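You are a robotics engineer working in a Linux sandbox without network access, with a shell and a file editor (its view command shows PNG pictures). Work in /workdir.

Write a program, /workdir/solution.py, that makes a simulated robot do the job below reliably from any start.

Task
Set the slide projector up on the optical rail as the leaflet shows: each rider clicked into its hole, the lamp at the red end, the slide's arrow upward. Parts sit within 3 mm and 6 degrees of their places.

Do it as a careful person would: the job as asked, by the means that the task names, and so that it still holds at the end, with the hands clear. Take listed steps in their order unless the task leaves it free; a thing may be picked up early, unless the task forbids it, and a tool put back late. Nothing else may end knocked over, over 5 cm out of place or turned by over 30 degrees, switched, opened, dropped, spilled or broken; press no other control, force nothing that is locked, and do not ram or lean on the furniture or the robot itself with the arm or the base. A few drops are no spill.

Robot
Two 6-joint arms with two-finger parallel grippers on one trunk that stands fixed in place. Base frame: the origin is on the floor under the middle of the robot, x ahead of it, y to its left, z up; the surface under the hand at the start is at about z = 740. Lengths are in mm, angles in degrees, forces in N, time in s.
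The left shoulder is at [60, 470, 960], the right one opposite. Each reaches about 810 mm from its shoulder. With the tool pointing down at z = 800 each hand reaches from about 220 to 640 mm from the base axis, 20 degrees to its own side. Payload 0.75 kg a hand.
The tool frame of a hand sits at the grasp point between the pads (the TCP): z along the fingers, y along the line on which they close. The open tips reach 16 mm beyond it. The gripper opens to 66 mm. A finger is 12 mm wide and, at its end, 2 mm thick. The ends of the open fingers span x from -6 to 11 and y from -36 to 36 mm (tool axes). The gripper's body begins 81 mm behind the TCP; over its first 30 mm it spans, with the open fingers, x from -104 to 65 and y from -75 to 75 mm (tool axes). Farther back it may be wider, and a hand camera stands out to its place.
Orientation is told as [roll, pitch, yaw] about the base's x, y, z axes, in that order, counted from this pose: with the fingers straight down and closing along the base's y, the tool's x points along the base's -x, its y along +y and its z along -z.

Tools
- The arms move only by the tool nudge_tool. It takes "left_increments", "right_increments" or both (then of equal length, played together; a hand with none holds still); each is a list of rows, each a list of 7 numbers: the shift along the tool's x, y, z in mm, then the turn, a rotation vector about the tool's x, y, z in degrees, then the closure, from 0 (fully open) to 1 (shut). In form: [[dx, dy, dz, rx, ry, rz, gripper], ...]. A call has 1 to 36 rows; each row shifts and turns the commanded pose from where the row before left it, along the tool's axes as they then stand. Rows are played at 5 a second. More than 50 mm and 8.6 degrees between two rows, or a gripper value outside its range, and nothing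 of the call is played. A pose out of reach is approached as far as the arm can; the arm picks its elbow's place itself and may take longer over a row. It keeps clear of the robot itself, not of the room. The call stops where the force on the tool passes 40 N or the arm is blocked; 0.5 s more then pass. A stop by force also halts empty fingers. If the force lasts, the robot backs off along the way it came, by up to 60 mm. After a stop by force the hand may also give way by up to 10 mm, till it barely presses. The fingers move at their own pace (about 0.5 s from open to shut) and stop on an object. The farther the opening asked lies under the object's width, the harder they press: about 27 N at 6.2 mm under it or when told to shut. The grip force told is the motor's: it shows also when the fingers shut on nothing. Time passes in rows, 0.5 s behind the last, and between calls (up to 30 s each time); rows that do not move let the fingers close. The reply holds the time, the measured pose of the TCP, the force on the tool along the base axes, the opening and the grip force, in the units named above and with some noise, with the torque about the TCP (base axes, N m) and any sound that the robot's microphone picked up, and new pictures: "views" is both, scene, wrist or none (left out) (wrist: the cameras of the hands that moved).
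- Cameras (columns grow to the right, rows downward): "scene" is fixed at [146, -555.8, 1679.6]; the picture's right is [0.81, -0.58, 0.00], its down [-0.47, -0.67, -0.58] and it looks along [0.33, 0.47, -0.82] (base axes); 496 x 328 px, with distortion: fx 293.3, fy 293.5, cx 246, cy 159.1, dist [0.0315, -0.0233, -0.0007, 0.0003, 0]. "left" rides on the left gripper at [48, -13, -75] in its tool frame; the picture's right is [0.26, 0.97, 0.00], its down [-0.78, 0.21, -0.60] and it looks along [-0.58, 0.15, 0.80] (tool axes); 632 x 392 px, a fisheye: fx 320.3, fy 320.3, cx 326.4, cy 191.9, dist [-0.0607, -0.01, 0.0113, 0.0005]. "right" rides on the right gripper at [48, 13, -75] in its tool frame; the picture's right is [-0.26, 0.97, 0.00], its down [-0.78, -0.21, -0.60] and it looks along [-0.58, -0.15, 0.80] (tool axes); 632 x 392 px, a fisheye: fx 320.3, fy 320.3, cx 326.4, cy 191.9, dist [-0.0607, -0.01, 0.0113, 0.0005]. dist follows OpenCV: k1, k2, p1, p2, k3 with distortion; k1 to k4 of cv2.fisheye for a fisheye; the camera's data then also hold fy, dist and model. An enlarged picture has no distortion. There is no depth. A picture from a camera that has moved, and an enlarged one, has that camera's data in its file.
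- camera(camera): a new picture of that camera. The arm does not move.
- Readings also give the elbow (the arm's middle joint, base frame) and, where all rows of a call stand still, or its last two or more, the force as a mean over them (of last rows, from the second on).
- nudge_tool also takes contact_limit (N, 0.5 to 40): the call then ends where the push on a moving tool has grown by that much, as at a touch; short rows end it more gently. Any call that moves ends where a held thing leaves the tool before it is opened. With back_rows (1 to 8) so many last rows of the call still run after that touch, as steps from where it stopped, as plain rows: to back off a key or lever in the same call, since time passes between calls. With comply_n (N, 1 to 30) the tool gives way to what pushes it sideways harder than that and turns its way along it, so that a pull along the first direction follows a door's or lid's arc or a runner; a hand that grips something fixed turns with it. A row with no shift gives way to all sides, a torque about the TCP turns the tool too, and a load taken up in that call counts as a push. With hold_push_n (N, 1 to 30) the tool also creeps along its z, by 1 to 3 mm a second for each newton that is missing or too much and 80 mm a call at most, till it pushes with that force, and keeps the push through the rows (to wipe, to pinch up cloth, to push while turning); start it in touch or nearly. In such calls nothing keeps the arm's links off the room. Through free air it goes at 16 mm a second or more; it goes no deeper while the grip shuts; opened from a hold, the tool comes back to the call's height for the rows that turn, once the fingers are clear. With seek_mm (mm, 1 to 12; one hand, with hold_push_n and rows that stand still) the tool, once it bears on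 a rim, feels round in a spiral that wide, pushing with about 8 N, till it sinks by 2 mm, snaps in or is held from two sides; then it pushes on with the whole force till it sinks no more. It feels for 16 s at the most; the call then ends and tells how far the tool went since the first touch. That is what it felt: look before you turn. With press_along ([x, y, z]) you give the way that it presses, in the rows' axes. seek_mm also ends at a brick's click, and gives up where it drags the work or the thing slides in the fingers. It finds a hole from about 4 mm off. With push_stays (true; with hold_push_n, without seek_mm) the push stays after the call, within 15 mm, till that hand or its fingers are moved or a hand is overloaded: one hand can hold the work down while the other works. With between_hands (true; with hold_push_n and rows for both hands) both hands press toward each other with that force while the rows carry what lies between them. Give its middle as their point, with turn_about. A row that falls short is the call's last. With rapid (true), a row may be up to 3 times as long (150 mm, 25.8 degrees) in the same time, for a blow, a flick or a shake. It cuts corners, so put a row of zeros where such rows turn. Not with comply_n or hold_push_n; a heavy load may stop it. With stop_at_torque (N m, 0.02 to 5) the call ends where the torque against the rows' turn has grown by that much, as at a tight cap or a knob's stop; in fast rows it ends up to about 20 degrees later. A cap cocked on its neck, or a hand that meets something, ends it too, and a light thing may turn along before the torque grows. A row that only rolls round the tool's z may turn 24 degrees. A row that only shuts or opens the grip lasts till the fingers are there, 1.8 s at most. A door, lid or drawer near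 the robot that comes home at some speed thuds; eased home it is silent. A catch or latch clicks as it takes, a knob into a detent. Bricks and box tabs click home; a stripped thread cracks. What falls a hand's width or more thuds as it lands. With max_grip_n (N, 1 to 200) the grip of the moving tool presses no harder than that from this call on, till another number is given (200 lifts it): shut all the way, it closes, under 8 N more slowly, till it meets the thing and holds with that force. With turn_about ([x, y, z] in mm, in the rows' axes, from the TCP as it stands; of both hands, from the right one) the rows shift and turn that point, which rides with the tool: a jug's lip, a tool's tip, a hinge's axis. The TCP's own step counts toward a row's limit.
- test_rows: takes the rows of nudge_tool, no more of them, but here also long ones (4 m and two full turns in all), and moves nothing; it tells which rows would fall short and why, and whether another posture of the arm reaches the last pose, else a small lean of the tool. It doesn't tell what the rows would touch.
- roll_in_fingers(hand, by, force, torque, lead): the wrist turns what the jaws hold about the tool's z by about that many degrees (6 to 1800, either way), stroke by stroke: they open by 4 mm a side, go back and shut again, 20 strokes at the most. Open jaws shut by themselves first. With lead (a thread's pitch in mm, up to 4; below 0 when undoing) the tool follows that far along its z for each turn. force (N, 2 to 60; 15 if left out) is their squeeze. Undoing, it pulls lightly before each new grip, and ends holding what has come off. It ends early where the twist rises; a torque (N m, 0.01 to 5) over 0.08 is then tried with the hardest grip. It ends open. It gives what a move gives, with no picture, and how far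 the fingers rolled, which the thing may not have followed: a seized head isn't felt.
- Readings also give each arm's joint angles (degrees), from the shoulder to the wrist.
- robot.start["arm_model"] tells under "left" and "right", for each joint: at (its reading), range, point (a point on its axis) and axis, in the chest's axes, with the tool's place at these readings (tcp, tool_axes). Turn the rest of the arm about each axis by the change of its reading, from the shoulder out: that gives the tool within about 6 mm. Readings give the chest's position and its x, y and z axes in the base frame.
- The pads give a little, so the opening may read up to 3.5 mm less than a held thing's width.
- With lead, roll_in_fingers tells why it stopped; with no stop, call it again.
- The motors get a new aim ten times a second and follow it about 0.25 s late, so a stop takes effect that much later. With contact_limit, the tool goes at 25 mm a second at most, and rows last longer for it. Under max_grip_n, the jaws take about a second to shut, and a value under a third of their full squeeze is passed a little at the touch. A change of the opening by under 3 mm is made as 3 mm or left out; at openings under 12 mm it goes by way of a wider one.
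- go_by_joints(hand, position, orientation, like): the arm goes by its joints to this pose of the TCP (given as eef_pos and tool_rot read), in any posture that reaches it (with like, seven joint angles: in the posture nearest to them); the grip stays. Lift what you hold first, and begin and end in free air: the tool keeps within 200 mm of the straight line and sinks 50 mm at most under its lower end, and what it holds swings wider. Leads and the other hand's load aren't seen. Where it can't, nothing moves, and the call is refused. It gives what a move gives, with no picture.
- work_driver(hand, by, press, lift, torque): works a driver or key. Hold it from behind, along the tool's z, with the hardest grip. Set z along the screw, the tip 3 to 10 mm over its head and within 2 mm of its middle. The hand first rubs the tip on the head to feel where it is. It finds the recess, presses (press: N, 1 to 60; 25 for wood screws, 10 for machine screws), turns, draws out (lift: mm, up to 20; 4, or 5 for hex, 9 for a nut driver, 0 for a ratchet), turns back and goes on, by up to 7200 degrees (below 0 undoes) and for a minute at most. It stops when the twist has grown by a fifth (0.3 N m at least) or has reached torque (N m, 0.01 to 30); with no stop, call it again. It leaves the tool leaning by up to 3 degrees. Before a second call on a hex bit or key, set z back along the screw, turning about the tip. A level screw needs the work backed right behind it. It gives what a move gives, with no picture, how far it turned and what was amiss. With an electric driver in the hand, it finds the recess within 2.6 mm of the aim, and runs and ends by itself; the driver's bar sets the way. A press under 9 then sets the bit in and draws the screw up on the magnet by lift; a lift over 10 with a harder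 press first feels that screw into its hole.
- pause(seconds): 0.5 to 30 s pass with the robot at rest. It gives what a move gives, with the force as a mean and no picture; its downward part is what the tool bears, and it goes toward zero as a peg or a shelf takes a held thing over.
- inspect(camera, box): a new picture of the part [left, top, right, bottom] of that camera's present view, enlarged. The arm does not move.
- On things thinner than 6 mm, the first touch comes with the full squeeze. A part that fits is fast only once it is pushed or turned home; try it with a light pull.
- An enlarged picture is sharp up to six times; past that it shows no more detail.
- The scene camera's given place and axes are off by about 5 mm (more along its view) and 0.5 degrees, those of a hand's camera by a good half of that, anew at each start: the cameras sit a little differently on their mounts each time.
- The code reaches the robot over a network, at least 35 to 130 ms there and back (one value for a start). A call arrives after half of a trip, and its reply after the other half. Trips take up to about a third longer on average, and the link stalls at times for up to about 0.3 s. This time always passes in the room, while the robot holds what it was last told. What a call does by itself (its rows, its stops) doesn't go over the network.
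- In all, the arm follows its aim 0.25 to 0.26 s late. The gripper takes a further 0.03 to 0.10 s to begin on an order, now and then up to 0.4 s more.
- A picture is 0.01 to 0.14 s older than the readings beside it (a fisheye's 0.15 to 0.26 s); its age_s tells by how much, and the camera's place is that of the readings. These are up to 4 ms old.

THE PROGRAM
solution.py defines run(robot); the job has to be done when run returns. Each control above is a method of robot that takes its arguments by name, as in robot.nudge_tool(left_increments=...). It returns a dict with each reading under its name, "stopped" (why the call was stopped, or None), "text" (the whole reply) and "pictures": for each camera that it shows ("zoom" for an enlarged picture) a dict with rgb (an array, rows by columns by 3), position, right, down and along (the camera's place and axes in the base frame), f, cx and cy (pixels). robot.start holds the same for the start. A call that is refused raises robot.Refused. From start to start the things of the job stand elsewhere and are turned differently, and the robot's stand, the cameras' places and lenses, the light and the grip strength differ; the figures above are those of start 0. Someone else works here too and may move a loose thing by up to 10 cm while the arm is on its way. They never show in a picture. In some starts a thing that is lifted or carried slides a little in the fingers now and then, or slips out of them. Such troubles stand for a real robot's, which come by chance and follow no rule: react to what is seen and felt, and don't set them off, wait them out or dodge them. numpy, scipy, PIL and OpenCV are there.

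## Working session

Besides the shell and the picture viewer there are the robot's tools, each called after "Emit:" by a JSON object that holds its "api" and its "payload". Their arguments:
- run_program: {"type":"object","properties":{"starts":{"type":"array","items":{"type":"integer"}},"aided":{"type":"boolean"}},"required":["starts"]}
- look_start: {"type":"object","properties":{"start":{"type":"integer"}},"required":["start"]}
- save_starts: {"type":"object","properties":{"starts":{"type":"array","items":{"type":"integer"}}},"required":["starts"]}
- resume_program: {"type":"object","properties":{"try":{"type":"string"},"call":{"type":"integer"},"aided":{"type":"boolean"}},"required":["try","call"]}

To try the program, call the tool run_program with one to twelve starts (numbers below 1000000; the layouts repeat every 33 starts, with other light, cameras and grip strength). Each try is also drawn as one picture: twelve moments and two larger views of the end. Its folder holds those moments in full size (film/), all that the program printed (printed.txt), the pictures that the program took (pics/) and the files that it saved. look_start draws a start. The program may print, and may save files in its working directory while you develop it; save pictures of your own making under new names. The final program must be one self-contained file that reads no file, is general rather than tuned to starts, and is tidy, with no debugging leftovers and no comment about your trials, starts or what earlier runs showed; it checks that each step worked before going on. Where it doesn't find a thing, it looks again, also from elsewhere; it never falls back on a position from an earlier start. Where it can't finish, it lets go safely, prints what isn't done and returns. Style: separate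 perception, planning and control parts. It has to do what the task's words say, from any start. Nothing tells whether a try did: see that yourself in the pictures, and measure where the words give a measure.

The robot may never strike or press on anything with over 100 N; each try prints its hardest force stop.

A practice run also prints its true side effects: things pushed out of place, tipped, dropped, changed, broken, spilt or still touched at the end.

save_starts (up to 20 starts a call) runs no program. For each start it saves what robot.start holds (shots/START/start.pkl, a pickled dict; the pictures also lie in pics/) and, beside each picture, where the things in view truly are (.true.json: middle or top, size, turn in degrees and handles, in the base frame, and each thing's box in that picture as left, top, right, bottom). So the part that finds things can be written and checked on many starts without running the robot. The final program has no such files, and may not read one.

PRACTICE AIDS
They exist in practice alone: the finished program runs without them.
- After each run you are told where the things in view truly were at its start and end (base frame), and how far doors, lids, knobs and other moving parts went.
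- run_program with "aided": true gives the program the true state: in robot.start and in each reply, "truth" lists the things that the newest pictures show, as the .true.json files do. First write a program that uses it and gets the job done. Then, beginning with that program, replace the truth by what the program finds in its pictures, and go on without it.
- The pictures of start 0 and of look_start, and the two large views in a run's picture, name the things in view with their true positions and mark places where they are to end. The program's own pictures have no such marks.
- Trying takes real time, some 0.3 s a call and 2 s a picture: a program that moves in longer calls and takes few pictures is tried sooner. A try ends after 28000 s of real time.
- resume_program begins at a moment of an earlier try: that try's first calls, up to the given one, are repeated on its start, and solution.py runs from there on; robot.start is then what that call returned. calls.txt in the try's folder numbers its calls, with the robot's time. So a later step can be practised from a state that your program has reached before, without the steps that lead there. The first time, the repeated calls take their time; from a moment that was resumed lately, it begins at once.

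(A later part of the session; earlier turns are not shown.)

```bash
cd /workdir && cat src/80_hand.py
```

```text
class Handler:
    """Picks parts up and puts them down, steering by the camera of the same hand."""

    def __init__(self, mover):
        self.mover, self.scene = mover, mover.scene

    def sight(self, arm, part, *spreads):
        """Measures a part's pose from close by, trying each spread in turn."""
        scene = self.scene
        view = arm.eye.glance() if part is scene.rail else arm.eye.study(part.corners, 15)
        others = scene.neighbours(part.middle, part) + part.stands
        for deviations in spreads:
            fit = view.match(part.kind.shape, part.frame, deviations, others)
            if fit.support > LIKELY if part is scene.rail else belief(view, part.kind, fit, others) > PLAUSIBLE:
                frame = heed_arrow(view, part.kind, fit.frame)
                step, part.frame = step_between(part.frame, frame), frame
                if length(step[:3]) > 18 or length(step[3:]) > 10:
                    raise Trouble(f"the {part.kind.name} has shifted")
                return
        scene.lose(part)
        raise Trouble(f"the {part.kind.name} is not where it was")

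    def grip(self, hold):
        """Goes to a part and closes the fingers on it."""
        arm, part = hold.arm, hold.part
        part.setbacks[arm, hold.pinch] += 1
        self.mover.move(arm, part.frame @ hold.grasp @ shift(z=-STAND_OFF - 10), opening_for(hold.width))
        self.sight(arm, part, [6, 6, 6, 2, 2, 2.5], [14, 14, 14, 8, 8, 8])
        arm.travel([part.frame @ hold.grasp @ shift(z=-STAND_OFF + 5)], 12, rest=1)
        tight = opening_for(hold.width) - hold.width < 12
        if tight:
            self.sight(arm, part, [1.5, 1.5, 1.5, 1, 1, 1])
        for back in (30, 22, 14, 7, 0, 0, 0) if tight else (27, 14, 5, 0, 0, 0):
            target = apply(part.frame @ hold.grasp, PAD - back * EZ)
            arm.inch(PAD, target, (1, 1, 0.7))
            if back == 0 and (length(apply(arm.pose, PAD) - target) < 2 or arm.touches):
                break
        hold.grasp = inverse(part.frame) @ arm.pose
        arm.set_fingers(0)
        if not -4 < arm.opening - hold.width < 2.5 or arm.opening < 1.2:
            self.release(arm, hold.width)
            raise Trouble(f"the fingers did not close right on the {part.kind.name}")
        part.setbacks[arm, hold.pinch] -= 1

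    def pick(self, hold):
        arm, part = hold.arm, hold.part
        self.grip(hold)
        self.scene.empty_stands += part.stands
        rise = part.kind.entry + 8 if part.seat else 26
        self.mover.hold, part.seat = hold, None
        self.shift_load(apply(arm.pose, self.tip), np.linspace(0, rise, 4)[1:], rest=1)
        self.weigh_up(arm.eye.study(self.load_corners(), 8))

    @property
    def tip(self):
        """The middle of the held part's foot, in the tool frame."""
        hold = self.mover.hold
        return (inverse(hold.grasp) @ hold.foot)[:3, 3]

    def height_over(self, point):
        return apply(self.mover.hold.arm.pose, self.tip)[2] - point[2]

    def load_corners(self):
        hold = self.mover.hold
        hold.part.frame = hold.arm.pose @ inverse(hold.grasp)
        return hold.part.corners

    def shift_load(self, base, heights, rest=0):
        """Takes the held part's foot to these heights over a point, one after the other."""
        for index, height in enumerate(heights, 1):
            self.mover.hold.arm.inch(self.tip, base + height * EZ, rest=rest * (index == len(heights)))

    def has_load(self):
        hold = self.mover.hold
        return hold is not None and hold.arm.opening > max(hold.width - 5, 1.2)

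    def weigh_up(self, view):
        """Measures how the held part sits in the fingers."""
        hold = self.mover.hold
        arm, part = hold.arm, hold.part
        firm, slipped = [2, 1.5, min(2, hold.width / 6), 2, 3, 2], [6, 2, 6, 4, 14, 4]
        for pivot, deviations in ((0, firm), (0, slipped), (-45, slipped), (45, slipped)) if self.has_load() else ():
            held = spin(y=pivot) @ shift(*-PAD) @ inverse(hold.grasp)
            fit = view.match(part.kind.shape, arm.pose @ shift(*PAD) @ held, spread_at(held, deviations))
            if belief(view, part.kind, fit) > (LIKELY if pivot else PLAUSIBLE):
                part.frame, hold.grasp = fit.frame, inverse(fit.frame) @ arm.pose
                return
        raise Trouble(f"the {part.kind.name} does not sit in the fingers as it should")

    def release(self, arm, width):
        self.mover.hold = None
        arm.set_fingers(opening_for(width))
        self.back_off(arm)

    @staticmethod
    def back_off(arm):
        arm.travel([arm.links.pulled_in(arm.pose @ shift(z=-back)) for back in (15, 30, STAND_OFF + 10)], 16, rest=1)

    def set_down(self, frame):
        hold = self.mover.hold
        self.mover.move(hold.arm, shift(z=30) @ frame @ hold.grasp)
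        self.weigh_up(hold.arm.eye.study(self.load_corners(), 8))
        hold.arm.travel([shift(z=18) @ frame @ hold.grasp], 12)
        self.lower(apply(frame, hold.part.kind.shape.corners)[..., 2].min())

    def lower(self, floor):
        """Lets the held part straight down to this height and lets go of it."""
        hold = self.mover.hold
        drop = self.load_corners()[:, 2].min() - floor
        base = apply(hold.arm.pose, self.tip) - drop * EZ
        for height in (min(drop, 10), 3, -2, -2, -2):
            self.shift_load(base, [height])
            if hold.arm.touches or self.height_over(base) < 0.5:
                break
        self.load_corners()
        self.release(hold.arm, hold.width)

    def haul(self, hold, frames):
        """Carries the rail along these poses, just clear of the table."""
        arm, rail = hold.arm, hold.part
        planned = rail.frame
        self.grip(hold)
        grasps = [blend(inverse(planned) @ arm.pose, hold.grasp, share) for share in np.linspace(0, 1, len(frames))]
        try:
            arm.travel([shift(z=15) @ frame @ grasp for frame, grasp in zip(frames, grasps)], 14)
            for height in (6, -1):
                arm.inch(PAD, apply(frames[-1] @ hold.grasp, PAD) + height * EZ)
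            arm.lean(0, PAD)
        finally:
            self.scene.place_rail(arm.pose @ inverse(hold.grasp))
            self.scene.lose(rail)
            self.release(arm, hold.width)


class Fitter(Handler):
    """Seats parts on the rail."""

    PROBES = 6

    def find_seat(self, view, seat, part, expected=None):
        """Measures a seat's pose with a part over it.

        The whole assembly is fitted; then, as pegs have some play, also the part that bears a slot alone.
        """
        scene, host = self.scene, self.scene.host(seat)
        deviations = [5, 5, 1.5, 0.4, 0.4, 1.5] if expected is None else [1.5, 1.5, 1, 0.4, 0.4, 0.6]
        fit = view.match(scene.assembly(seat.frame, scene.mounted(part)), scene.rail.frame @ seat.frame
                         if expected is None else expected, deviations, [(part.kind.shape, part.frame)])
        if fit.count < 25 and expected is None:
            raise Trouble(f"the place of the {seat.name} is hidden")
        if fit.count > 25 and fit.support < (0.45 if expected is None else FAINT):
            scene.lose(scene.rail)
            raise Trouble("the rail is not where it was")
        scene.place_rail(fit.frame @ inverse(seat.frame))
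        if host.kind in (LAMP, HOLDER):
            fit = view.match(scene.assembly(seat.frame, [host]), fit.frame, [1.2, 1.2, 1, 1, 1.5, 0.8],
                             scene.neighbours(fit.frame[:3, 3], host))
            if fit.count > 25 and fit.support < FAINT:
                scene.lose(scene.rail)
                raise Trouble(f"the {host.kind.name} is not where it was")
        return fit.frame

    def line_up(self, seat, expected=None):
        """Measures the held part and its seat in one picture. Gives the seat's pose."""
        hold = self.mover.hold
        corners, eye = self.load_corners(), hold.arm.eye
        view = eye.glance() if expected is None else eye.study([*corners, expected[:3, 3] - 20 * EZ], 20)
        self.weigh_up(view)
        return self.find_seat(view, seat, hold.part, expected)

    def offer(self, goal, entry, slope):
        """Lowers the held part, steering all the way, till it is in the seat's mouth or bears on something.

        Gives the spot at which its foot came down.
        """
        arm, gap, drag = self.mover.hold.arm, self.height_over(goal) - entry, 1.5
        for _ in range(8):
            gap = 2.5 + 0.55 * (gap - 2.5)
            self.shift_load(goal + max(gap - 5, 0) * (slope - EZ), [entry + gap])
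            spot = apply(arm.pose, self.tip)
            gap, drag = min(gap, spot[2] - goal[2] - entry), np.clip(arm.push, drag, 4)
            if arm.push > 7 and self.height_over(goal) > entry + 8:
                return spot
            if gap < 1 or gap < 7 and arm.touches or gap < 5 and length((spot - goal)[:2]) < 0.7:
                break
        for _ in range(4):
            self.shift_load(goal, [max(self.height_over(goal) - 4.5, entry - 5.5)])
            if not arm.touches:
                spot = apply(arm.pose, self.tip)
            if self.height_over(goal) < entry - 4 or arm.push > drag + 4:
                break
        for force in (9, 12):
            if entry - 4.5 < self.height_over(goal) < entry - 0.7:
                arm.lean(force, self.tip)
        return spot

    def has_entered(self, goal, home):
        """Whether the held part is in its seat's mouth, rather than on the rim, beside it or swung aside."""
        arm, part = self.mover.hold.arm, self.mover.hold.part
        if self.height_over(goal) > part.kind.entry - 2.5 or length((apply(arm.pose, self.tip) - goal)[:2]) > 7:
            return False
        if part.kind is RIDER:
            return True
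        self.weigh_up(arm.eye.study(self.load_corners(), 8))
        return angle_apart(home, part.frame) < 10

    @staticmethod
    def bear_down(arm, point, most):
        """Pushes down with up to this force, till something clicks or gives no more. Tells how far it gave."""
        heights, shortfall = [], 0
        for share in (0.45, 0.75, 1, 1, 1, 1):
            arm.lean(share * most + shortfall, point)
            heights.append(apply(arm.pose, point)[2])
            missing = share * most - arm.push
            if arm.heard_click or (len(heights) > 2 and missing < 3 and heights[-2] - heights[-1] < 0.3):
                break
            if len(heights) > 1 and heights[-2] - heights[-1] < 1:
                shortfall += np.clip(0.6 * missing, -4, 5)
        arm.lean(2, point)
        return heights[0] - apply(arm.pose, point)[2]

    def push_home(self, goal):
        """Slides the held part down its seat. Tells whether it is in so far that it must not be pulled out again."""
        arm, part = self.mover.hold.arm, self.mover.hold.part
        if part.kind is RIDER:
            give = 0 if arm.heard_click else self.bear_down(arm, self.tip, 29)
            return arm.heard_click or give > 1 or self.height_over(goal) < 6
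        for _ in range(7):
            self.shift_load(goal, [max(self.height_over(goal) - 7, -1)])
            if self.height_over(goal) < 1 or arm.push > 8:
                break
        for force in (8, 10) if part.kind is FILTER else (8, 10, 12, 14):
            if force == 8 or self.height_over(goal) > 1.5:
                arm.lean(force, self.tip)
        arm.lean(2, self.tip)
        return self.height_over(goal) < part.kind.entry - 7

    def hover(self, stop, place):
        """Holds the part still and square over its seat. Gives the seat's pose, measured anew."""
        hold = self.mover.hold
        for height in (HOVER + 3, HOVER):
            above = shift(z=hold.part.kind.entry) @ place @ shift(*height * stop.seat.slope)
            hold.arm.travel([above @ stop.twist @ hold.grasp], 10, rest=1)
            place = self.line_up(stop.seat, place)
            if angle_apart(place @ stop.twist, hold.part.frame) < 1.6:
                break
        return place

    def insert(self, stop):
        """Puts the held part into a seat, probing round its mouth if need be, and lets go of it."""
        scene, hold, seat, twist = self.scene, self.mover.hold, stop.seat, stop.twist
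        arm, part, entry = hold.arm, hold.part, hold.part.kind.entry
        hold.foot, misses = inverse(twist), []
        self.mover.move(arm, shift(z=entry + HOVER + 16) @ stop.frame @ hold.grasp)
        place = self.line_up(seat)
        for _ in range(self.PROBES):
            place, arm.heard_click = self.hover(stop, place), False
            goal = apply(place, (*next_probe(misses), 0))
            x, y, _ = apply(inverse(place), self.offer(goal, entry, scene.rail.frame[:3, :3] @ seat.slope))
            entered = self.has_entered(goal, place @ twist)
            if entered and self.push_home(goal):
                break
            misses.append((x, y) if part.kind is not RIDER else (x, np.nan) if entered else (np.nan, y))
            self.shift_load(apply(arm.pose, self.tip), [12, HOVER + 14])
        else:
            raise Trouble(f"the {seat.name} did not go in")
        if self.height_over(goal) < -5 and not arm.heard_click:
            scene.lose(scene.rail)
            raise Trouble(f"nothing held the {seat.name} up")
        part.seat, part.twist, part.gap, part.presses = seat, twist, self.height_over(goal), 0
        scene.settle(part)
        self.release(arm, hold.width)
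        self.confirm(arm, part)

    def press(self, hold):
        """Presses a part home with the fingertips on its crown, harder each time. One that leans is drawn upright."""
        arm, part = hold.arm, hold.part
        tip = apply(inverse(part.twist @ hold.grasp), hold.pinch.point)
        part.presses += 1
        self.mover.move(arm, shift(z=50) @ part.frame @ hold.grasp)
        self.sight(arm, part, spread_at(part.twist, [5, 5, 5, 2, 2, 2]))
        upright = part.frame @ inverse(part.twist)
        crown = apply(upright, hold.pinch.point)
        arm.set_fingers(hold.width)
        for gap in (32, 18, 8, 3, -1):
            arm.inch(tip, crown + gap * EZ)
        overhang = (upright[:3, 2] - EZ) * (crown[2] - self.scene.rail.corners[:, 2].max())
        for share in (0, 0.5, 1) if part.leans else ():
            arm.inch(tip, crown - share * overhang - 4 * EZ)
        arm.heard_click = False
        self.bear_down(arm, tip, min({RIDER: 28, FILTER: 8}.get(part.kind, 16) + 4 * part.presses, 36))
        self.back_off(arm)
        arm.set_fingers(FULL_OPENING)
        self.confirm(arm, part)

    def confirm(self, arm, part):
        """Checks by its click or in a picture that a part is in its seat, and how far down."""
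        scene, seat, twist, gap = self.scene, part.seat, part.twist, max(part.gap, 0)
        part.clicked = part.kind is RIDER and arm.heard_click
        view = arm.eye.study([*part.corners, apply(scene.rail.frame @ seat.frame, -20 * EZ)], 30)
        place = self.find_seat(view, seat, part)
        if part.clicked:
            return
        others = [(scene.assembly(seat.frame, scene.mounted(part)), place)]
        fit = view.match(part.kind.shape, shift(z=gap / 2) @ place @ twist,
                         spread_at(twist, [1, 1, 3 + gap / 4, 2, 2, 2]), others)
        if belief(view, part.kind, fit, others) > PLAUSIBLE:
            scene.put(part, scene.rail.frame @ seat.frame @ inverse(place) @ heed_arrow(view, part.kind, fit.frame))
        else:
            scene.lose(part)
        if part.seat is not seat:
            raise Trouble(f"the {seat.name} is not in its seat")
```

```bash
cd /workdir && cat src/90_job.py
```

```text
# =============================================================================
# The job
# =============================================================================

class Builder:
    """Works through the leaflet, and gets out of trouble where a step fails."""

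    TRIES, PRESSES, ROUNDS, PATIENCE = 9, 4, 4, 45
    HARDEST = 45.0

    def __init__(self, robot):
        link = Link(robot)
        self.arms = [Arm(link, "left"), Arm(link, "right")]
        self.scene = Scene()
        self.mover = Mover(self.arms, self.scene)
        self.scout, self.fitter = Scout(self.mover), Fitter(self.mover)
        self.troubles, self.patience = 0, self.PATIENCE

    def persist(self, step, *arguments):
        """Repeats a step till it says that nothing is left to do, and tells whether it did."""
        for _ in range(min(self.TRIES, self.patience)):
            try:
                self.recover()
                finished = step(*arguments)
                self.troubles = 0
                if finished:
                    return True
            except (Trouble, ValueError, cv2.error) as trouble:
                print(f"Trying again: {trouble}.")
                self.troubles += 1
                self.patience -= 1
        return False

    def recover(self):
        """Gets the hands clear after trouble, and looks for what is lost."""
        scene = self.scene
        if scene.ground is None:
            return
        if self.troubles:
            self.clear_hands(keep_load=self.troubles < 3)
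        if scene.rail.lost:
            self.scout.audit()
        for part in scene.parts:
            if part.lost and not part.sought:
                self.put_away()
                self.scout.search_for(part)

    def clear_hands(self, keep_load):
        """Takes empty hands away from what they may touch, and notes a load that has fallen."""
        mover, fitter, hold = self.mover, self.fitter, self.mover.hold
        if hold:
            hold.arm.play([], rest=4)
            fitter.load_corners()
            if not fitter.has_load():
                mover.hold = None
                self.scene.lose(hold.part)
            elif not keep_load:
                hold.part.setbacks[hold.arm, hold.pinch] += 1
                self.put_away()
        for arm in mover.away if mover.hold is None else ():
            if Obstacles(self.scene).cost(arm.pose[None], arm.opening)[0] > 0:
                fitter.release(arm, arm.opening - 8)

    def put_away(self):
        """Lays down what is held, as it is held, on the nearest free spot."""
        hold, scene = self.mover.hold, self.scene
        if hold is None:
            return
        self.fitter.load_corners()
        part, shape = hold.part, hold.part.kind.shape
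        spot = min((apply(stop.frame, shape.middle) for stop in table_stops(scene, part, [hold.arm] * 2)),
                   key=lambda spot: length(spot - part.middle), default=part.middle)
        floor, shoulder = scene.floors(spot)[0], hold.arm.links.shoulder
        attitude = turn(EZ * (heading(spot - shoulder) - heading(part.middle - shoulder))) @ part.frame[:3, :3]
        self.mover.move(hold.arm, lay(shape, attitude, spot, floor + 30) @ hold.grasp)
        self.fitter.lower(floor)
        scene.lose(part)

    def carry(self, parts, goals_of):
        """Takes the handiest of these parts one leg toward its goals. Tells whether there was a way."""
        scene, fitter = self.scene, self.fitter
        if self.mover.hold and self.mover.hold.part not in parts:
            self.put_away()
            return True
        if self.mover.hold is None:
            leg = min((plan_carry(scene, part, self.arms, goals_of(part)) for part in parts), key=lambda leg: leg.cost)
            if leg.cost > self.HARDEST:
                return False
            fitter.pick(leg.hold)
        hold = self.mover.hold
        leg = plan_carry(scene, hold.part, self.arms, goals_of(hold.part), hold)
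        if leg.cost > self.HARDEST:
            hold.part.setbacks[hold.arm, hold.pinch] += 1
            self.put_away()
            raise Trouble(f"the {hold.part.kind.name} could not be brought to its place as it was held")
        if leg.stop.seat:
            fitter.insert(leg.stop)
        else:
            fitter.set_down(leg.stop.frame)
        return True

    def survey(self):
        for arm in self.arms:
            arm.anchor()
        self.scout.survey()
        return True

    def bring_rail(self):
        move = RailPlanner(self.scene, self.arms).next_move()
        if move is None:
            return True
        hold, frames, blockers = move
        if not blockers and self.mover.hold is None:
            self.fitter.haul(hold, frames)
            return False
        swept = np.any([length(GROUND.places - frame[:2, 3]) < 170 for frame in frames], axis=0)

        def goals_of(part):
            stops = table_stops(self.scene, part, self.arms, swept)
            return [stop for stop in stops if stop.frame[2, :3] @ part.frame[2, :3] > 0.6] or stops

        return not self.carry(blockers, goals_of)

    def fill(self, seat):
        scene = self.scene
        if scene.is_done(seat) or not scene.is_ready(seat):
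            return True
        if scene.is_filled(seat):
            if scene.occupant(seat).presses >= self.PRESSES:
                return True
            self.put_away()
            self.fitter.press(plan_press(scene, scene.occupant(seat), self.arms))
            return False

        def goals_of(part):
            return [stop for stop in seat_stops(scene, part)
                    if stop.seat is seat and seat.accepts(part.kind, stop.twist)]

        parts = sorted((part for part in scene.parts if part.kind is seat.kind and not part.lost
                        and not (part.seat and scene.is_filled(part.seat))),
                       key=lambda part: part.middle @ scene.rail.frame[:3, 0])
        arms = [nearest_arm(self.arms, part.middle) for part in parts]
        handiest = [part for part, arm in zip(parts, arms) if arm is arms[0] or self.mover.hold]
        return not parts or not (self.carry(handiest, goals_of) or self.carry(parts, goals_of))

    def check(self):
        self.put_away()
        self.scout.audit()
        for part in self.scene.parts:
            part.sought, part.presses = False, min(part.presses, self.PRESSES - 1)
        return True

    def withdraw(self):
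        """Lays down what is held and parks both arms."""
        for _ in range(3):
            try:
                if self.scene.ground:
                    self.clear_hands(keep_load=False)
                for arm in self.mover.away:
                    self.mover.park(arm)
                return
            except Trouble as trouble:
                print(f"Trying again: {trouble}.")

    def undone(self):
        return [seat.name for seat in self.scene.seats if not self.scene.is_done(seat)]

    def follow_leaflet(self):
        """Fills the seats in order. One whose part is boxed in waits, and is tried again after each later one."""
        waiting = []
        for seat in self.scene.seats:
            waiting = [due for due in [*waiting, seat] if self.persist(self.fill, due) and not self.scene.is_done(due)]

    def build(self):
        """Tells whether a last look bore out what is known of the scene."""
        if not self.persist(self.survey):
            return False
        self.persist(self.bring_rail)
        for _ in range(self.ROUNDS):
            self.follow_leaflet()
            if self.persist(self.check) and not self.undone():
                return True
        return False


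def run(robot):
    builder, done = Builder(robot), False
    try:
        done = builder.build()
    finally:
        builder.withdraw()
        print("The projector is set up." if done else "Not done: " + ", ".join(builder.undone() or ["the last check"]))
```

```bash
cd /workdir && cat src/00_head.py src/12_kit.py src/40_scene.py src/70_scout.py
```

```text
"""Builds the slide projector on the optical rail with two soft arms."""
import itertools
from collections import Counter
from functools import cache, cached_property

import cv2
import numpy as np
from scipy.optimize import least_squares
from scipy.spatial.transform import Rotation

# =============================================================================
# Geometry (mm and degrees; a pose is a 4 x 4 matrix)
# =============================================================================

EX, EY, EZ = np.eye(3)
DOWN = np.diag([-1.0, 1.0, -1.0])


def turn(vector):
    """Rotation matrix of a rotation vector."""
    return cv2.Rodrigues(np.radians(np.asarray(vector, float)))[0]


def turn_of(matrix):
    """Rotation vector of a rotation matrix or a pose."""
    return Rotation.from_matrix(matrix[:3, :3]).as_rotvec(degrees=True)


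def pose(rotation=None, position=(0, 0, 0)):
    result = np.eye(4)
    if rotation is not None:
        result[:3, :3] = rotation
    result[:3, 3] = position
    return result


def shift(x=0.0, y=0.0, z=0.0):
    return pose(None, (x, y, z))


def spin(x=0.0, y=0.0, z=0.0):
    return pose(turn((x, y, z)))


def inverse(frame):
    return pose(frame[:3, :3].T, -frame[:3, :3].T @ frame[:3, 3])


def apply(frame, points):
    return np.asarray(points, float) @ frame[:3, :3].T + frame[:3, 3]


def step_pose(step):
    """Pose of a step: three shifts, then a rotation vector."""
    return pose(turn(step[3:]), step[:3])


def step_between(start, end):
    """The step, in the axes of start, that leads to end."""
    relative = inverse(start) @ end
    return np.r_[relative[:3, 3], turn_of(relative)]


def angle_apart(start, end):
    return length(turn_of(inverse(start) @ end))


def spread_at(frame, deviations):
    """Covariance of a step in the axes of frame, given the deviations of a step of the body that carries it."""
    carry = np.kron(np.eye(2), frame[:3, :3].T)
    carry[:3, 3:] = frame[:3, :3].T @ np.radians(np.cross(np.eye(3), frame[:3, 3])).T
    return carry @ np.diag(np.square(deviations)) @ carry.T


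def blend(start, end, share):
    return start @ step_pose(share * step_between(start, end))


def length(vectors):
    return np.linalg.norm(vectors, axis=-1)


def unit(vectors):
    vectors = np.asarray(vectors, float)
    return vectors / np.maximum(length(vectors), 1e-9)[..., None]


def dot(a, b):
    return (a * b).sum(-1)


def angle_between(a, b):
    return np.degrees(np.arccos(np.clip(dot(unit(a), unit(b)), -1, 1)))


def heading(vector):
    return np.degrees(np.arctan2(vector[1], vector[0]))


def wrap(angle):
    return (angle + 180) % 360 - 180


def swing(a, b):
    """The smallest rotation that takes direction a to direction b."""
    return turn(unit(np.cross(a, b)) * angle_between(a, b))
def block(x, y, z0, z1, bevel, colour, at=0.0):
    """A box that is centred on the z axis, or lies off it along x."""
    return (at - x, at + x, -y, y, z0, z1, bevel, colour)


def collar(x, y, hole_x, hole_y, z0, z1, bevel, colour):
    """Four boxes around a hole."""
    return [(*span, z0, z1, bevel, colour) for span in (
        (-x, x, hole_y, y), (-x, x, -y, -hole_y), (hole_x, x, -hole_y, hole_y), (-x, -hole_x, -hole_y, hole_y))]


def slot_frame(at):
    """The bar and the two grooved posts that take a mount."""
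    boxes = [block(7, 30, 34, 42, 0.5, "black", at)]
    for side in (-1, 1):
        boxes.append((at - 7, at + 7, *sorted((25.3 * side, 30 * side)), 42, 76, 0.5, "black"))
        boxes += [(at + x0, at + x1, *sorted((21 * side, 25.3 * side)), 42, 75, 0, "black")
                  for x0, x1 in ((-7, -3.35), (3.35, 7))]
    return boxes


def mount_shape(colour):
    return Shape([block(3, 24.75, 2, 48, 0.5, colour), block(3, 23, 0.25, 49.75, 0.5, colour)],
                 [ring((3 * side, 0, 25), EX * side, 18.5, 20) for side in (-1, 1)])


HOLES = (-134.5, -69.5, -17.5, 45.5, 143.5)
PEG = [block(5, 5, 2.2, 34, 0, "steel"), block(3.8, 3.8, 0, 2.2, 0, "steel")]
RAIL_SHAPE = Shape(
    [(-164.5, -160, -15, 15, 12, 34, 0, "red"), (-160, 164.5, -15, 15, 12, 34, 0, "steel")]
    + [block(16, 60, 0, 12, 2.2, "black", at) for at in (-119.5, 120.5)],
    [ring((x, 0, 34), EZ, 2.8, 8) for x in HOLES], spacing=7)
RIDER_SHAPE = Shape(
    collar(16, 22, 5.2, 5.2, 18, 38, 0.5, "grey") + [block(16, 22, 12, 18, 0.5, "grey")]
    + [(-16, 16, y0, y1, 2, 12, 0, "grey") for y0, y1 in ((-22, -15.3), (15.3, 22))],
    [line((16 * side, -20, 18), (16 * side, 20, 18), EX * side, 7) for side in (-1, 1)]
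    + [line((-14, 22 * side, z), (14, 22 * side, z), EY * side, 5) for side in (-1, 1) for z in (12, 18)])
HOLDER_SHAPE = Shape(slot_frame(0) + PEG)
LAMP_SHAPE = Shape(slot_frame(21) + PEG + [block(20, 25, 34, 92, 3, "green", -6)], [ring((14.2, 0, 67), EX, 16, 20)])
SCREEN_SHAPE = Shape([block(6, 14, 34, 46, 0.7, "black"), block(2.1, 45, 40, 112, 0.7, "white")] + PEG)
SOCKET_SHAPE = Shape(collar(14, 14, 5.3, 5.3, 0, 18, 0.3, "wood"))
STAND_SHAPE = Shape([block(11, 31.4, 0, 14, 0.3, "wood")])


class Pinch:
    """A place for the fingers on a part: the axis they close along, the point between them, their gap, and a cost."""

    def __init__(self, axis, point, width, cost=0.0):
        self.axis, self.point, self.width, self.cost = axis, point, width, cost


class Kind:
    """A sort of part.

    entry is how far it slides from its first touch to its seat, sides are the directions in which
    it can lie stably, and twins the turns that leave it the same. It is held by one of its pinches,
    and pressed down with the fingertips on its crown. On the boards it stands in its fixture.
    """

    def __init__(self, name, shape, colour, entry, sides, twins, pinches, crown=None, fixture=None):
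        self.name, self.shape, self.colour, self.entry = name, shape, colour, entry
        self.sides, self.twins, self.pinches, self.crown, self.fixture = sides, twins, pinches, crown, fixture


def mount_kind(name, colour):
    pinches = [Pinch(quarter[:3, 1], apply(quarter, (x, 0, 42)), 50, abs(x) / 8)
               for quarter in QUARTERS for x in (-4, 0, 4)]
    pinches += [Pinch(EX, apply(quarter, (0, 0, 44)), 6, 1.5) for quarter in QUARTERS]
    return Kind(name, mount_shape(colour), colour, 34, [EX, -EX, -EZ], [a @ b for a in QUARTERS for b in HALF_TURNS],
                pinches, Pinch(EY, (0, 0, 50), 30), STAND_SHAPE)


HALF_TURNS = [spin(), spin(z=180)]
QUARTERS = [shift(z=25) @ spin(x=angle) @ shift(z=-25) for angle in (0, 90, 180, 270)]
RAIL = Kind("rail", RAIL_SHAPE, "red", 0, [], [spin()],
            [Pinch(EY, (x, 0, 21), 30, (x / 40) ** 2) for x in (-80, -40, 0, 40, 80)])
RIDER = Kind("rider", RIDER_SHAPE, "grey", 12, [-EZ, EX, -EX, EY, -EY], HALF_TURNS,
             [Pinch(EY, (0, 0, 26), 44, 0.1), Pinch(EX, (0, 0, 26), 32)], Pinch(EX, (0, 0, 38), 19))
LAMP = Kind("lamp", LAMP_SHAPE, "green", 20, [-EX, EZ], [spin()],
            [Pinch(EY, (-4, 0, 62), 50), Pinch(EY, (-4, 0, 75), 50, 0.1), Pinch(EY, (3, 0, 83), 50, 0.4),
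             Pinch(EY, (-14, 0, 50), 50, 0.4), Pinch(EY, (21, 0, 58), 60, 1.5), Pinch(EX, (-6, 0, 83), 40, 0.6)]
            + [Pinch(EX, (-6, y, 83), 40, 0.8) for y in (-14, 14)] + [Pinch(EX, (1, y, 40), 54, 1.2) for y in (-18, 18)]
            + [Pinch(EZ, (3, y, 63), 58, 1.8) for y in (-17, 17)], Pinch(EY, (0, 0, 92), 16))
HOLDER = Kind("holder", HOLDER_SHAPE, "black", 20, [EX, -EX], HALF_TURNS,
              [Pinch(EX, (0, 0, 39), 14), Pinch(EY, (0, 0, 55), 60, 2)]
              + [Pinch(EY, (0, y, 64), 9, 1.2) for y in (-25.5, 25.5)], Pinch(EY, (0, 0, 76), 53), SOCKET_SHAPE)
SCREEN = Kind("screen", SCREEN_SHAPE, "white", 20, [EX, -EX], HALF_TURNS,
              [Pinch(EX, (0, 0, 78), 4), Pinch(EY, (0, 0, 27), 10, 1)], Pinch(EY, (0, 0, 112), 16), SOCKET_SHAPE)
FILTER = mount_kind("yellow filter", "yellow")
CONDENSER = mount_kind("blue lens", "blue")
SLIDE = mount_kind("slide", "orange")
OBJECTIVE = mount_kind("red lens", "red")
# =============================================================================
# The scene: what is known about the parts, and where the leaflet wants them
# =============================================================================

MOST_TILT = 2.0


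class Part:
    """One part: lost, loose, held, or in a seat. There it is turned by its twist and short of the bottom by its gap."""

    def __init__(self, kind):
        self.kind = kind
        self.frame, self.lost, self.sought = None, True, False
        self.seat, self.twist, self.gap = None, None, 0.0
        self.clicked, self.leans, self.presses = False, False, 0
        self.setbacks = Counter()

    @property
    def is_home(self):
        if self.kind is RIDER:
            return self.clicked or (self.gap < 2 and self.presses > 2)
        return self.gap < max(2, self.kind.entry / 11) and not self.leans

    def encloses(self, kind, frame):
        """Whether a part that seems to be at this pose is really just a piece of this one."""
        centres = apply(inverse(self.frame) @ frame, kind.shape.corners.mean(1))
        return (length(self.middle - apply(frame, kind.shape.middle)) < 12
                or kind is HOLDER and (self.kind.shape.distance(centres) < 2.5).mean() > 0.6)

    @property
    def middle(self):
        return apply(self.frame, self.kind.shape.middle)

    @property
    def corners(self):
        return apply(self.frame, self.kind.shape.corners).reshape(-1, 3)

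    @property
    def stands(self):
        return fixtures(self.kind, self.frame)


class Seat:
    """The place of one part on the rail; base is the seat of the part that carries it.

    The part is brought in along the slope, which keeps the filter away from the lamp's body.
    """

    def __init__(self, kind, station, offset, base=None):
        self.kind, self.base = kind, base
        self.frame = offset if base is None else base.frame @ offset
        self.slope = EZ + 0.3 * EX * (kind is FILTER)
        self.name = f"{kind.name} at station {station + 1}"

    def accepts(self, kind, twist):
        return (kind is self.kind and (kind is not SLIDE or twist[2, 2] > 0.5)
                and any(np.allclose(twist, twin, atol=1e-6) for twin in kind.twins))


def leaflet():
    """All seats, in the order of the leaflet's steps; stations count from the red end."""
    riders = [Seat(RIDER, i, shift(x, 0, 22)) for i, x in enumerate(HOLES)]
    stems = [Seat(kind, i, shift(z=18), riders[i]) for i, kind in enumerate((LAMP, HOLDER, HOLDER, HOLDER, SCREEN))]
    mounts = [Seat(kind, i, shift(21 if stems[i].kind is LAMP else 0, 0, 42), stems[i])
              for i, kind in enumerate((FILTER, CONDENSER, SLIDE, OBJECTIVE))]
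    return riders + stems + mounts


class Scene:
    def __init__(self):
        self.seats = leaflet()
        self.parts = [Part(seat.kind) for seat in self.seats]
        self.rail = Part(RAIL)
        self.empty_stands = []
        self.ground = None

    def occupant(self, seat):
        return next((part for part in self.parts if part.seat is seat), None)

    def is_filled(self, seat):
        part = self.occupant(seat)
        return part is not None and seat.accepts(part.kind, part.twist)

    def is_done(self, seat):
        return self.is_filled(seat) and self.occupant(seat).is_home

    def is_ready(self, seat):
        return seat.base is None or self.is_done(seat.base)

    def loose(self):
        return [part for part in self.parts if not part.lost and part.seat is None]

    def mounted(self, without=None):
        return [self.rail, *(part for part in self.parts if part.seat and part is not without)]

    def place_rail(self, frame):
        self.rail.frame = pose(turn(EZ * heading(frame[:3, 0])), (*frame[:2, 3], self.ground.table))
        self.rail.lost = False
        for part in self.parts:
            if part.seat:
                self.settle(part)

    def settle(self, part):
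        part.frame = shift(z=0 if part.is_home else part.gap) @ self.rail.frame @ part.seat.frame @ part.twist

    def solids(self, without=None, with_lost=False):
        """Shapes and poses of everything that is known to stand on the table, but for one part."""
        parts = [part for part in [self.rail, *self.parts]
                 if part is not without and part.frame is not None and (with_lost or not part.lost)]
        return [solid for part in parts for solid in [(part.kind.shape, part.frame), *part.stands]] + self.empty_stands

    def neighbours(self, place, without=None):
        return [(shape, frame) for shape, frame in self.solids(without)
                if length(apply(frame, shape.middle) - place) < shape.radius + 90]

    def host(self, seat):
        return self.rail if seat.base is None else self.occupant(seat.base)

    def assembly(self, origin, parts):
        """These mounted parts as one shape, counted from a pose on the rail."""
        return Shape.joined([(part.kind.shape, inverse(self.rail.frame @ origin) @ part.frame) for part in parts])

    def openings(self, part):
        """The free seats that the part fits into, with each twist that fits."""
        quarters = [spin(z=angle) for angle in (0, 90, 180, 270)]
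        twists = {RIDER.entry: HALF_TURNS, HOLDER.entry: quarters, SLIDE.entry: SLIDE.twins}[part.kind.entry]
        return [(seat, twist) for seat in self.seats for twist in twists
                if seat.kind.entry == part.kind.entry and self.is_ready(seat) and self.occupant(seat) in (None, part)]

    def seats_near(self, part, frame):
        """The poses in free seats into which a part at this pose may have fallen."""
        homes = [self.rail.frame @ seat.frame @ twist for seat, twist in self.openings(part)]
        return [home for home in homes if angle_apart(home, frame) < 30
                and length((apply(home, part.kind.shape.middle) - apply(frame, part.kind.shape.middle))[:2]) < 25]

    def floors(self, place):
        """The heights on which a part at this place may rest."""
        floor = GROUND.at(self.ground.heights, place)
        if (abs(apply(inverse(self.rail.frame), place)[:2]) < (185, 40)).all():
            return [floor, floor + 28, floor + 56]
        return [floor]

    def discover(self, kind, frame):
        """Notes that a lost part is at this pose, and forgets parts that turn out to be pieces of it."""
        found = min((part for part in self.parts if part.lost and part.kind is kind),
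                    key=lambda part: 1e3 if part.frame is None else length(part.middle - frame[:3, 3]))
        self.put(found, frame)
        for part in self.loose():
            if part is not found and found.encloses(part.kind, part.frame):
                self.lose(part)
                part.frame = None

    def put(self, part, frame):
        """Notes where a part was seen, and whether that is in a seat."""
        part.frame, part.lost, part.seat, part.leans = frame, False, None, False
        for seat, twist in self.openings(part):
            home = self.rail.frame @ seat.frame @ twist
            miss = part.middle - apply(home, part.kind.shape.middle)
            if length(miss[:2]) < 5 and -7 < miss[2] < part.kind.entry - 5 and angle_apart(home, frame) < 8:
                part.seat, part.twist, part.gap = seat, twist, miss[2]
                self.settle(part)

    def lose(self, part):
        """Notes that a part, with all that it carried, is not where it was."""
        for other in self.parts:
            if part.seat and other.seat and other.seat.base is part.seat:
                self.lose(other)
        part.lost, part.seat, part.sought, part.clicked = True, None, False, False
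class Mover:
    """Takes one arm at a time across the table, with the other one parked."""

    PARK = [12, -5, 92, 0, 108, 0]

    def __init__(self, arms, scene):
        self.arms, self.scene = arms, scene
        self.away = list(arms)
        self.hold = None

    def move(self, arm, frame, opening=FULL_OPENING):
        """Moves an arm to a pose. Empty fingers take the opening while they are high above everything."""
        for other in [other for other in self.away if other is not arm]:
            self.park(other)
        self.away = [arm]
        self.fly(arm, frame, opening)

    def park(self, arm):
        self.fly(arm, arm.links.forward(self.PARK), FULL_OPENING)
        self.away = [other for other in self.away if other is not arm]

    def fly(self, arm, frame, opening):
        skin = gripper_skin(arm.opening)
        if self.scene.ground is None:
            frames = [frame]
        elif self.hold and self.hold.arm is arm:
            load = apply(inverse(self.hold.grasp), self.hold.part.kind.shape.corners)
            frames = route(arm, Obstacles(self.scene, self.hold.part), frame, np.vstack([skin, *load]))
        else:
            frames = route(arm, Obstacles(self.scene), frame, np.vstack([skin, gripper_skin(opening)]))
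            if abs(arm.opening - opening) > 2:
                arm.travel(frames[:-1])
                arm.set_fingers(opening)
                frames = frames[-1:]
        arm.travel(frames, rest=1)


class Scout:
    """Moves the hand cameras about to find things."""

    LOOKOUTS = ((10, -22), (10, 3), (30, 0), (30, -22), (50, -15), (50, 5))
    OTHER_LOOKOUTS = ((18, 15), (18, -10), (40, -10), (40, 15), (58, -5))
    SIDES = ((25, 15), (-35, 20), (70, 5))

    def __init__(self, mover):
        self.mover, self.arms, self.scene = mover, mover.arms, mover.scene
        self.calibration = Calibration(self.arms)

    def look_round(self, arm, lookouts):
        views = []
        for swivel, tilt in lookouts:
            self.mover.move(arm, arm.links.forward([swivel, -5, 92, 0, 93 - tilt, 0]))
            views.append(arm.eye.glance())
        return views

    def go_to_see(self, arm, target, bearing, tilt, distance):
        obstacles = self.scene.ground and Obstacles(self.scene, self.mover.hold and self.mover.hold.part)
        self.mover.move(arm, viewpoint(arm, obstacles, target, bearing, tilt, distance))

    def spot_rail(self, views, landmark):
        """The last of these overviews that shows the bare rail, with the fit."""
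        for view in views[::-1]:
            for guess in guess_rail(view, self.calibration.table):
                guesses = [turned_like(guess, landmark.frame(0))] if landmark else [guess @ half for half in HALF_TURNS]
                fit = find_rail(view, RAIL_SHAPE, guesses, 2.5)
                if shows_rail(view, RAIL_SHAPE, fit) and (fit.count > 170 or colour_share(view, RAIL, fit.frame) > 0.1):
                    return view, fit
        return None

    def calibrate(self, arm, views, landmark=None):
        """Finds the arm's joint offsets from the rail, seen from several sides. Adds these views to the others."""
        sighting = (self.spot_rail(views, landmark)
                    or self.spot_rail(self.look_round(arm, self.OTHER_LOOKOUTS), landmark))
        if sighting is None:
            raise Trouble("the rail was not found")
        view, fit = sighting
        calibration, landmark = self.calibration, landmark or Landmark(fit.frame, 0)
        calibration.add(view, landmark, fit)
        for bearing, tilt in ((60, 30), (0, 10), (-60, 30)):
            self.go_to_see(arm, landmark.frame(calibration.table)[:3, 3] + 17 * EZ, bearing, tilt, 300)
            views.append(arm.eye.glance())
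            fit = find_rail(views[-1], RAIL_SHAPE, [landmark.frame(calibration.table)], 2)
            if shows_rail(views[-1], RAIL_SHAPE, fit):
                calibration.add(views[-1], landmark, fit)
        return landmark

    def survey(self):
        views, landmark = [], None
        for arm in self.arms:
            own = self.look_round(arm, self.LOOKOUTS)
            arm.eye.grey = table_colour(own, self.calibration.table)
            landmark = self.calibrate(arm, own, landmark)
            views += own
        frames = [landmark.frame(self.calibration.table) @ half for half in HALF_TURNS]
        redness = [sum(colour_share(view, RAIL, frame) ** 2 for view in views) for frame in frames]
        if np.ptp(redness) < 0.1:
            raise Trouble("the rail's red end was not found")
        self.scene.ground = Ground(views, self.calibration.table)
        self.scene.place_rail(frames[np.argmax(redness)])
        self.find_lost(views, 3)

    def examine(self, kind, place, guesses=()):
        """Looks closely at a place, from several sides unless one look is plain. Notes a lost part that is there."""
        arm, scene = nearest_arm(self.arms, place), self.scene
        proof = 0
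        for bearing, tilt in self.SIDES:
            self.go_to_see(arm, place, bearing, tilt, 270)
            view, others = arm.eye.study(place, kind.shape.radius + 35), scene.neighbours(place)
            found = [recognise(view, kind, place, floor, others) for floor in scene.floors(place)]
            for guess in guesses:
                fit = view.match(kind.shape, guess, [6, 6, 6, 6, 6, 6], others)
                found.append((belief(view, kind, fit, others) + proof, fit.frame))
            score, frame = max(((score * is_possible(kind.shape, frame, scene.ground.table, others), frame)
                                for score, frame in found), key=lambda entry: entry[0])
            place, guesses = apply(frame, kind.shape.middle), [frame]
            if score < 0.45 or any(part.encloses(kind, frame) for part in scene.parts if not part.lost):
                return
            if score > CERTAIN:
                scene.discover(kind, heed_arrow(view, kind, frame))
                return
            proof = (CERTAIN - LIKELY) * (score > LIKELY)

    def find_lost(self, views, spare, near=None):
        """Examines the likeliest places for the lost parts, a few more of them than parts are lost."""
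        scene, tried = self.scene, []
        for _ in range(1 + spare):
            leads = []
            for kind, count in Counter(part.kind for part in scene.parts if part.lost).items():
                places = (place for place in propose(views, kind, scene.ground, scene.solids(), near)
                          if all(other is not kind or length(spot[:2] - place[:2]) > 25 for other, spot in tried))
                leads += [(kind, place) for place in itertools.islice(places, count)]
            tried += leads
            side = next(iter(self.mover.away), self.arms[0]).side
            for kind, place in sorted(leads, key=lambda lead: -side * lead[1][1]):
                self.examine(kind, place)

    def search_for(self, part):
        """Looks for a lost part: in the seat and on the table where it was last, round about, and then all over."""
        scene = self.scene
        if part.frame is not None:
            shape, views = part.kind.shape, []
            fallen = lay(shape, part.frame[:3, :3], part.middle, scene.floors(part.middle)[0])
            for guess in [*scene.seats_near(part, part.frame), fallen]:
                if part.lost:
                    self.examine(part.kind, apply(guess, shape.middle), [guess])
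            place = apply(fallen, shape.middle)
            for bearing in (-40, 40) if part.lost else ():
                arm = nearest_arm(self.arms, place)
                self.go_to_see(arm, place, bearing, 0, 380)
                views.append(arm.eye.glance())
            if views:
                self.find_lost(views, 2, place)
        if part.lost:
            self.find_lost([view for arm in self.arms for view in self.look_round(arm, self.OTHER_LOOKOUTS)], 4)
        part.sought = True

    def measure_rail(self, view):
        """Notes the rail's place if this overview shows it, also if it has been moved a long way."""
        scene, last = self.scene, self.scene.rail.frame
        shape = scene.assembly(spin(), scene.mounted())
        nearby = [last @ spin(z=yaw) for yaw in (-8, 0, 8)]
        farther = [[turned_like(guess, last)] for guess in guess_rail(view, scene.ground.table)]
        for guesses in (nearby, *farther):
            fit = find_rail(view, shape, guesses, 1.5)
            if shows_rail(view, shape, fit):
                scene.place_rail(fit.frame)
                return

    def is_in_seat(self, arm, part):
        """Whether a part shows in its seat. Notes if it leans, unless that is told by another part of its column."""
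        view, others = arm.eye.study(part.corners, 15), self.scene.neighbours(part.middle, part)
        fit = view.match(part.kind.shape, part.frame, spread_at(part.twist, [2.5, 2.5, 3, 2, 2, 2]), others)
        if belief(view, part.kind, fit, others) < FAINT or length(step_between(part.frame, fit.frame)) > 11:
            return False
        tilt = angle_between((fit.frame @ inverse(part.twist))[:3, 2], EZ)
        part.leans = tilt > MOST_TILT and part.kind not in (RIDER, HOLDER, FILTER)
        return True

    def audit(self):
        """Measures the rail's place anew with a free hand, and checks that all that was put on it is still there."""
        scene, hold = self.scene, self.mover.hold
        doubted = [part for part in scene.parts if part.seat and not part.clicked]
        arms = sorted((arm for arm in self.arms if not (hold and hold.arm is arm)),
                      key=lambda arm: length(scene.rail.middle - arm.links.shoulder))
        scene.rail.lost = True
        for arm, bearing in itertools.product(arms, (40, -40, 0)):
            self.go_to_see(arm, scene.rail.middle, bearing, 10, 360)
            self.measure_rail(arm.eye.glance())
            if not scene.rail.lost:
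                doubted = [part for part in doubted if not self.is_in_seat(arm, part)]
                if not doubted:
                    return
        if scene.rail.lost:
            raise Trouble("the rail was not found")
        for part in doubted:
            scene.lose(part)
```

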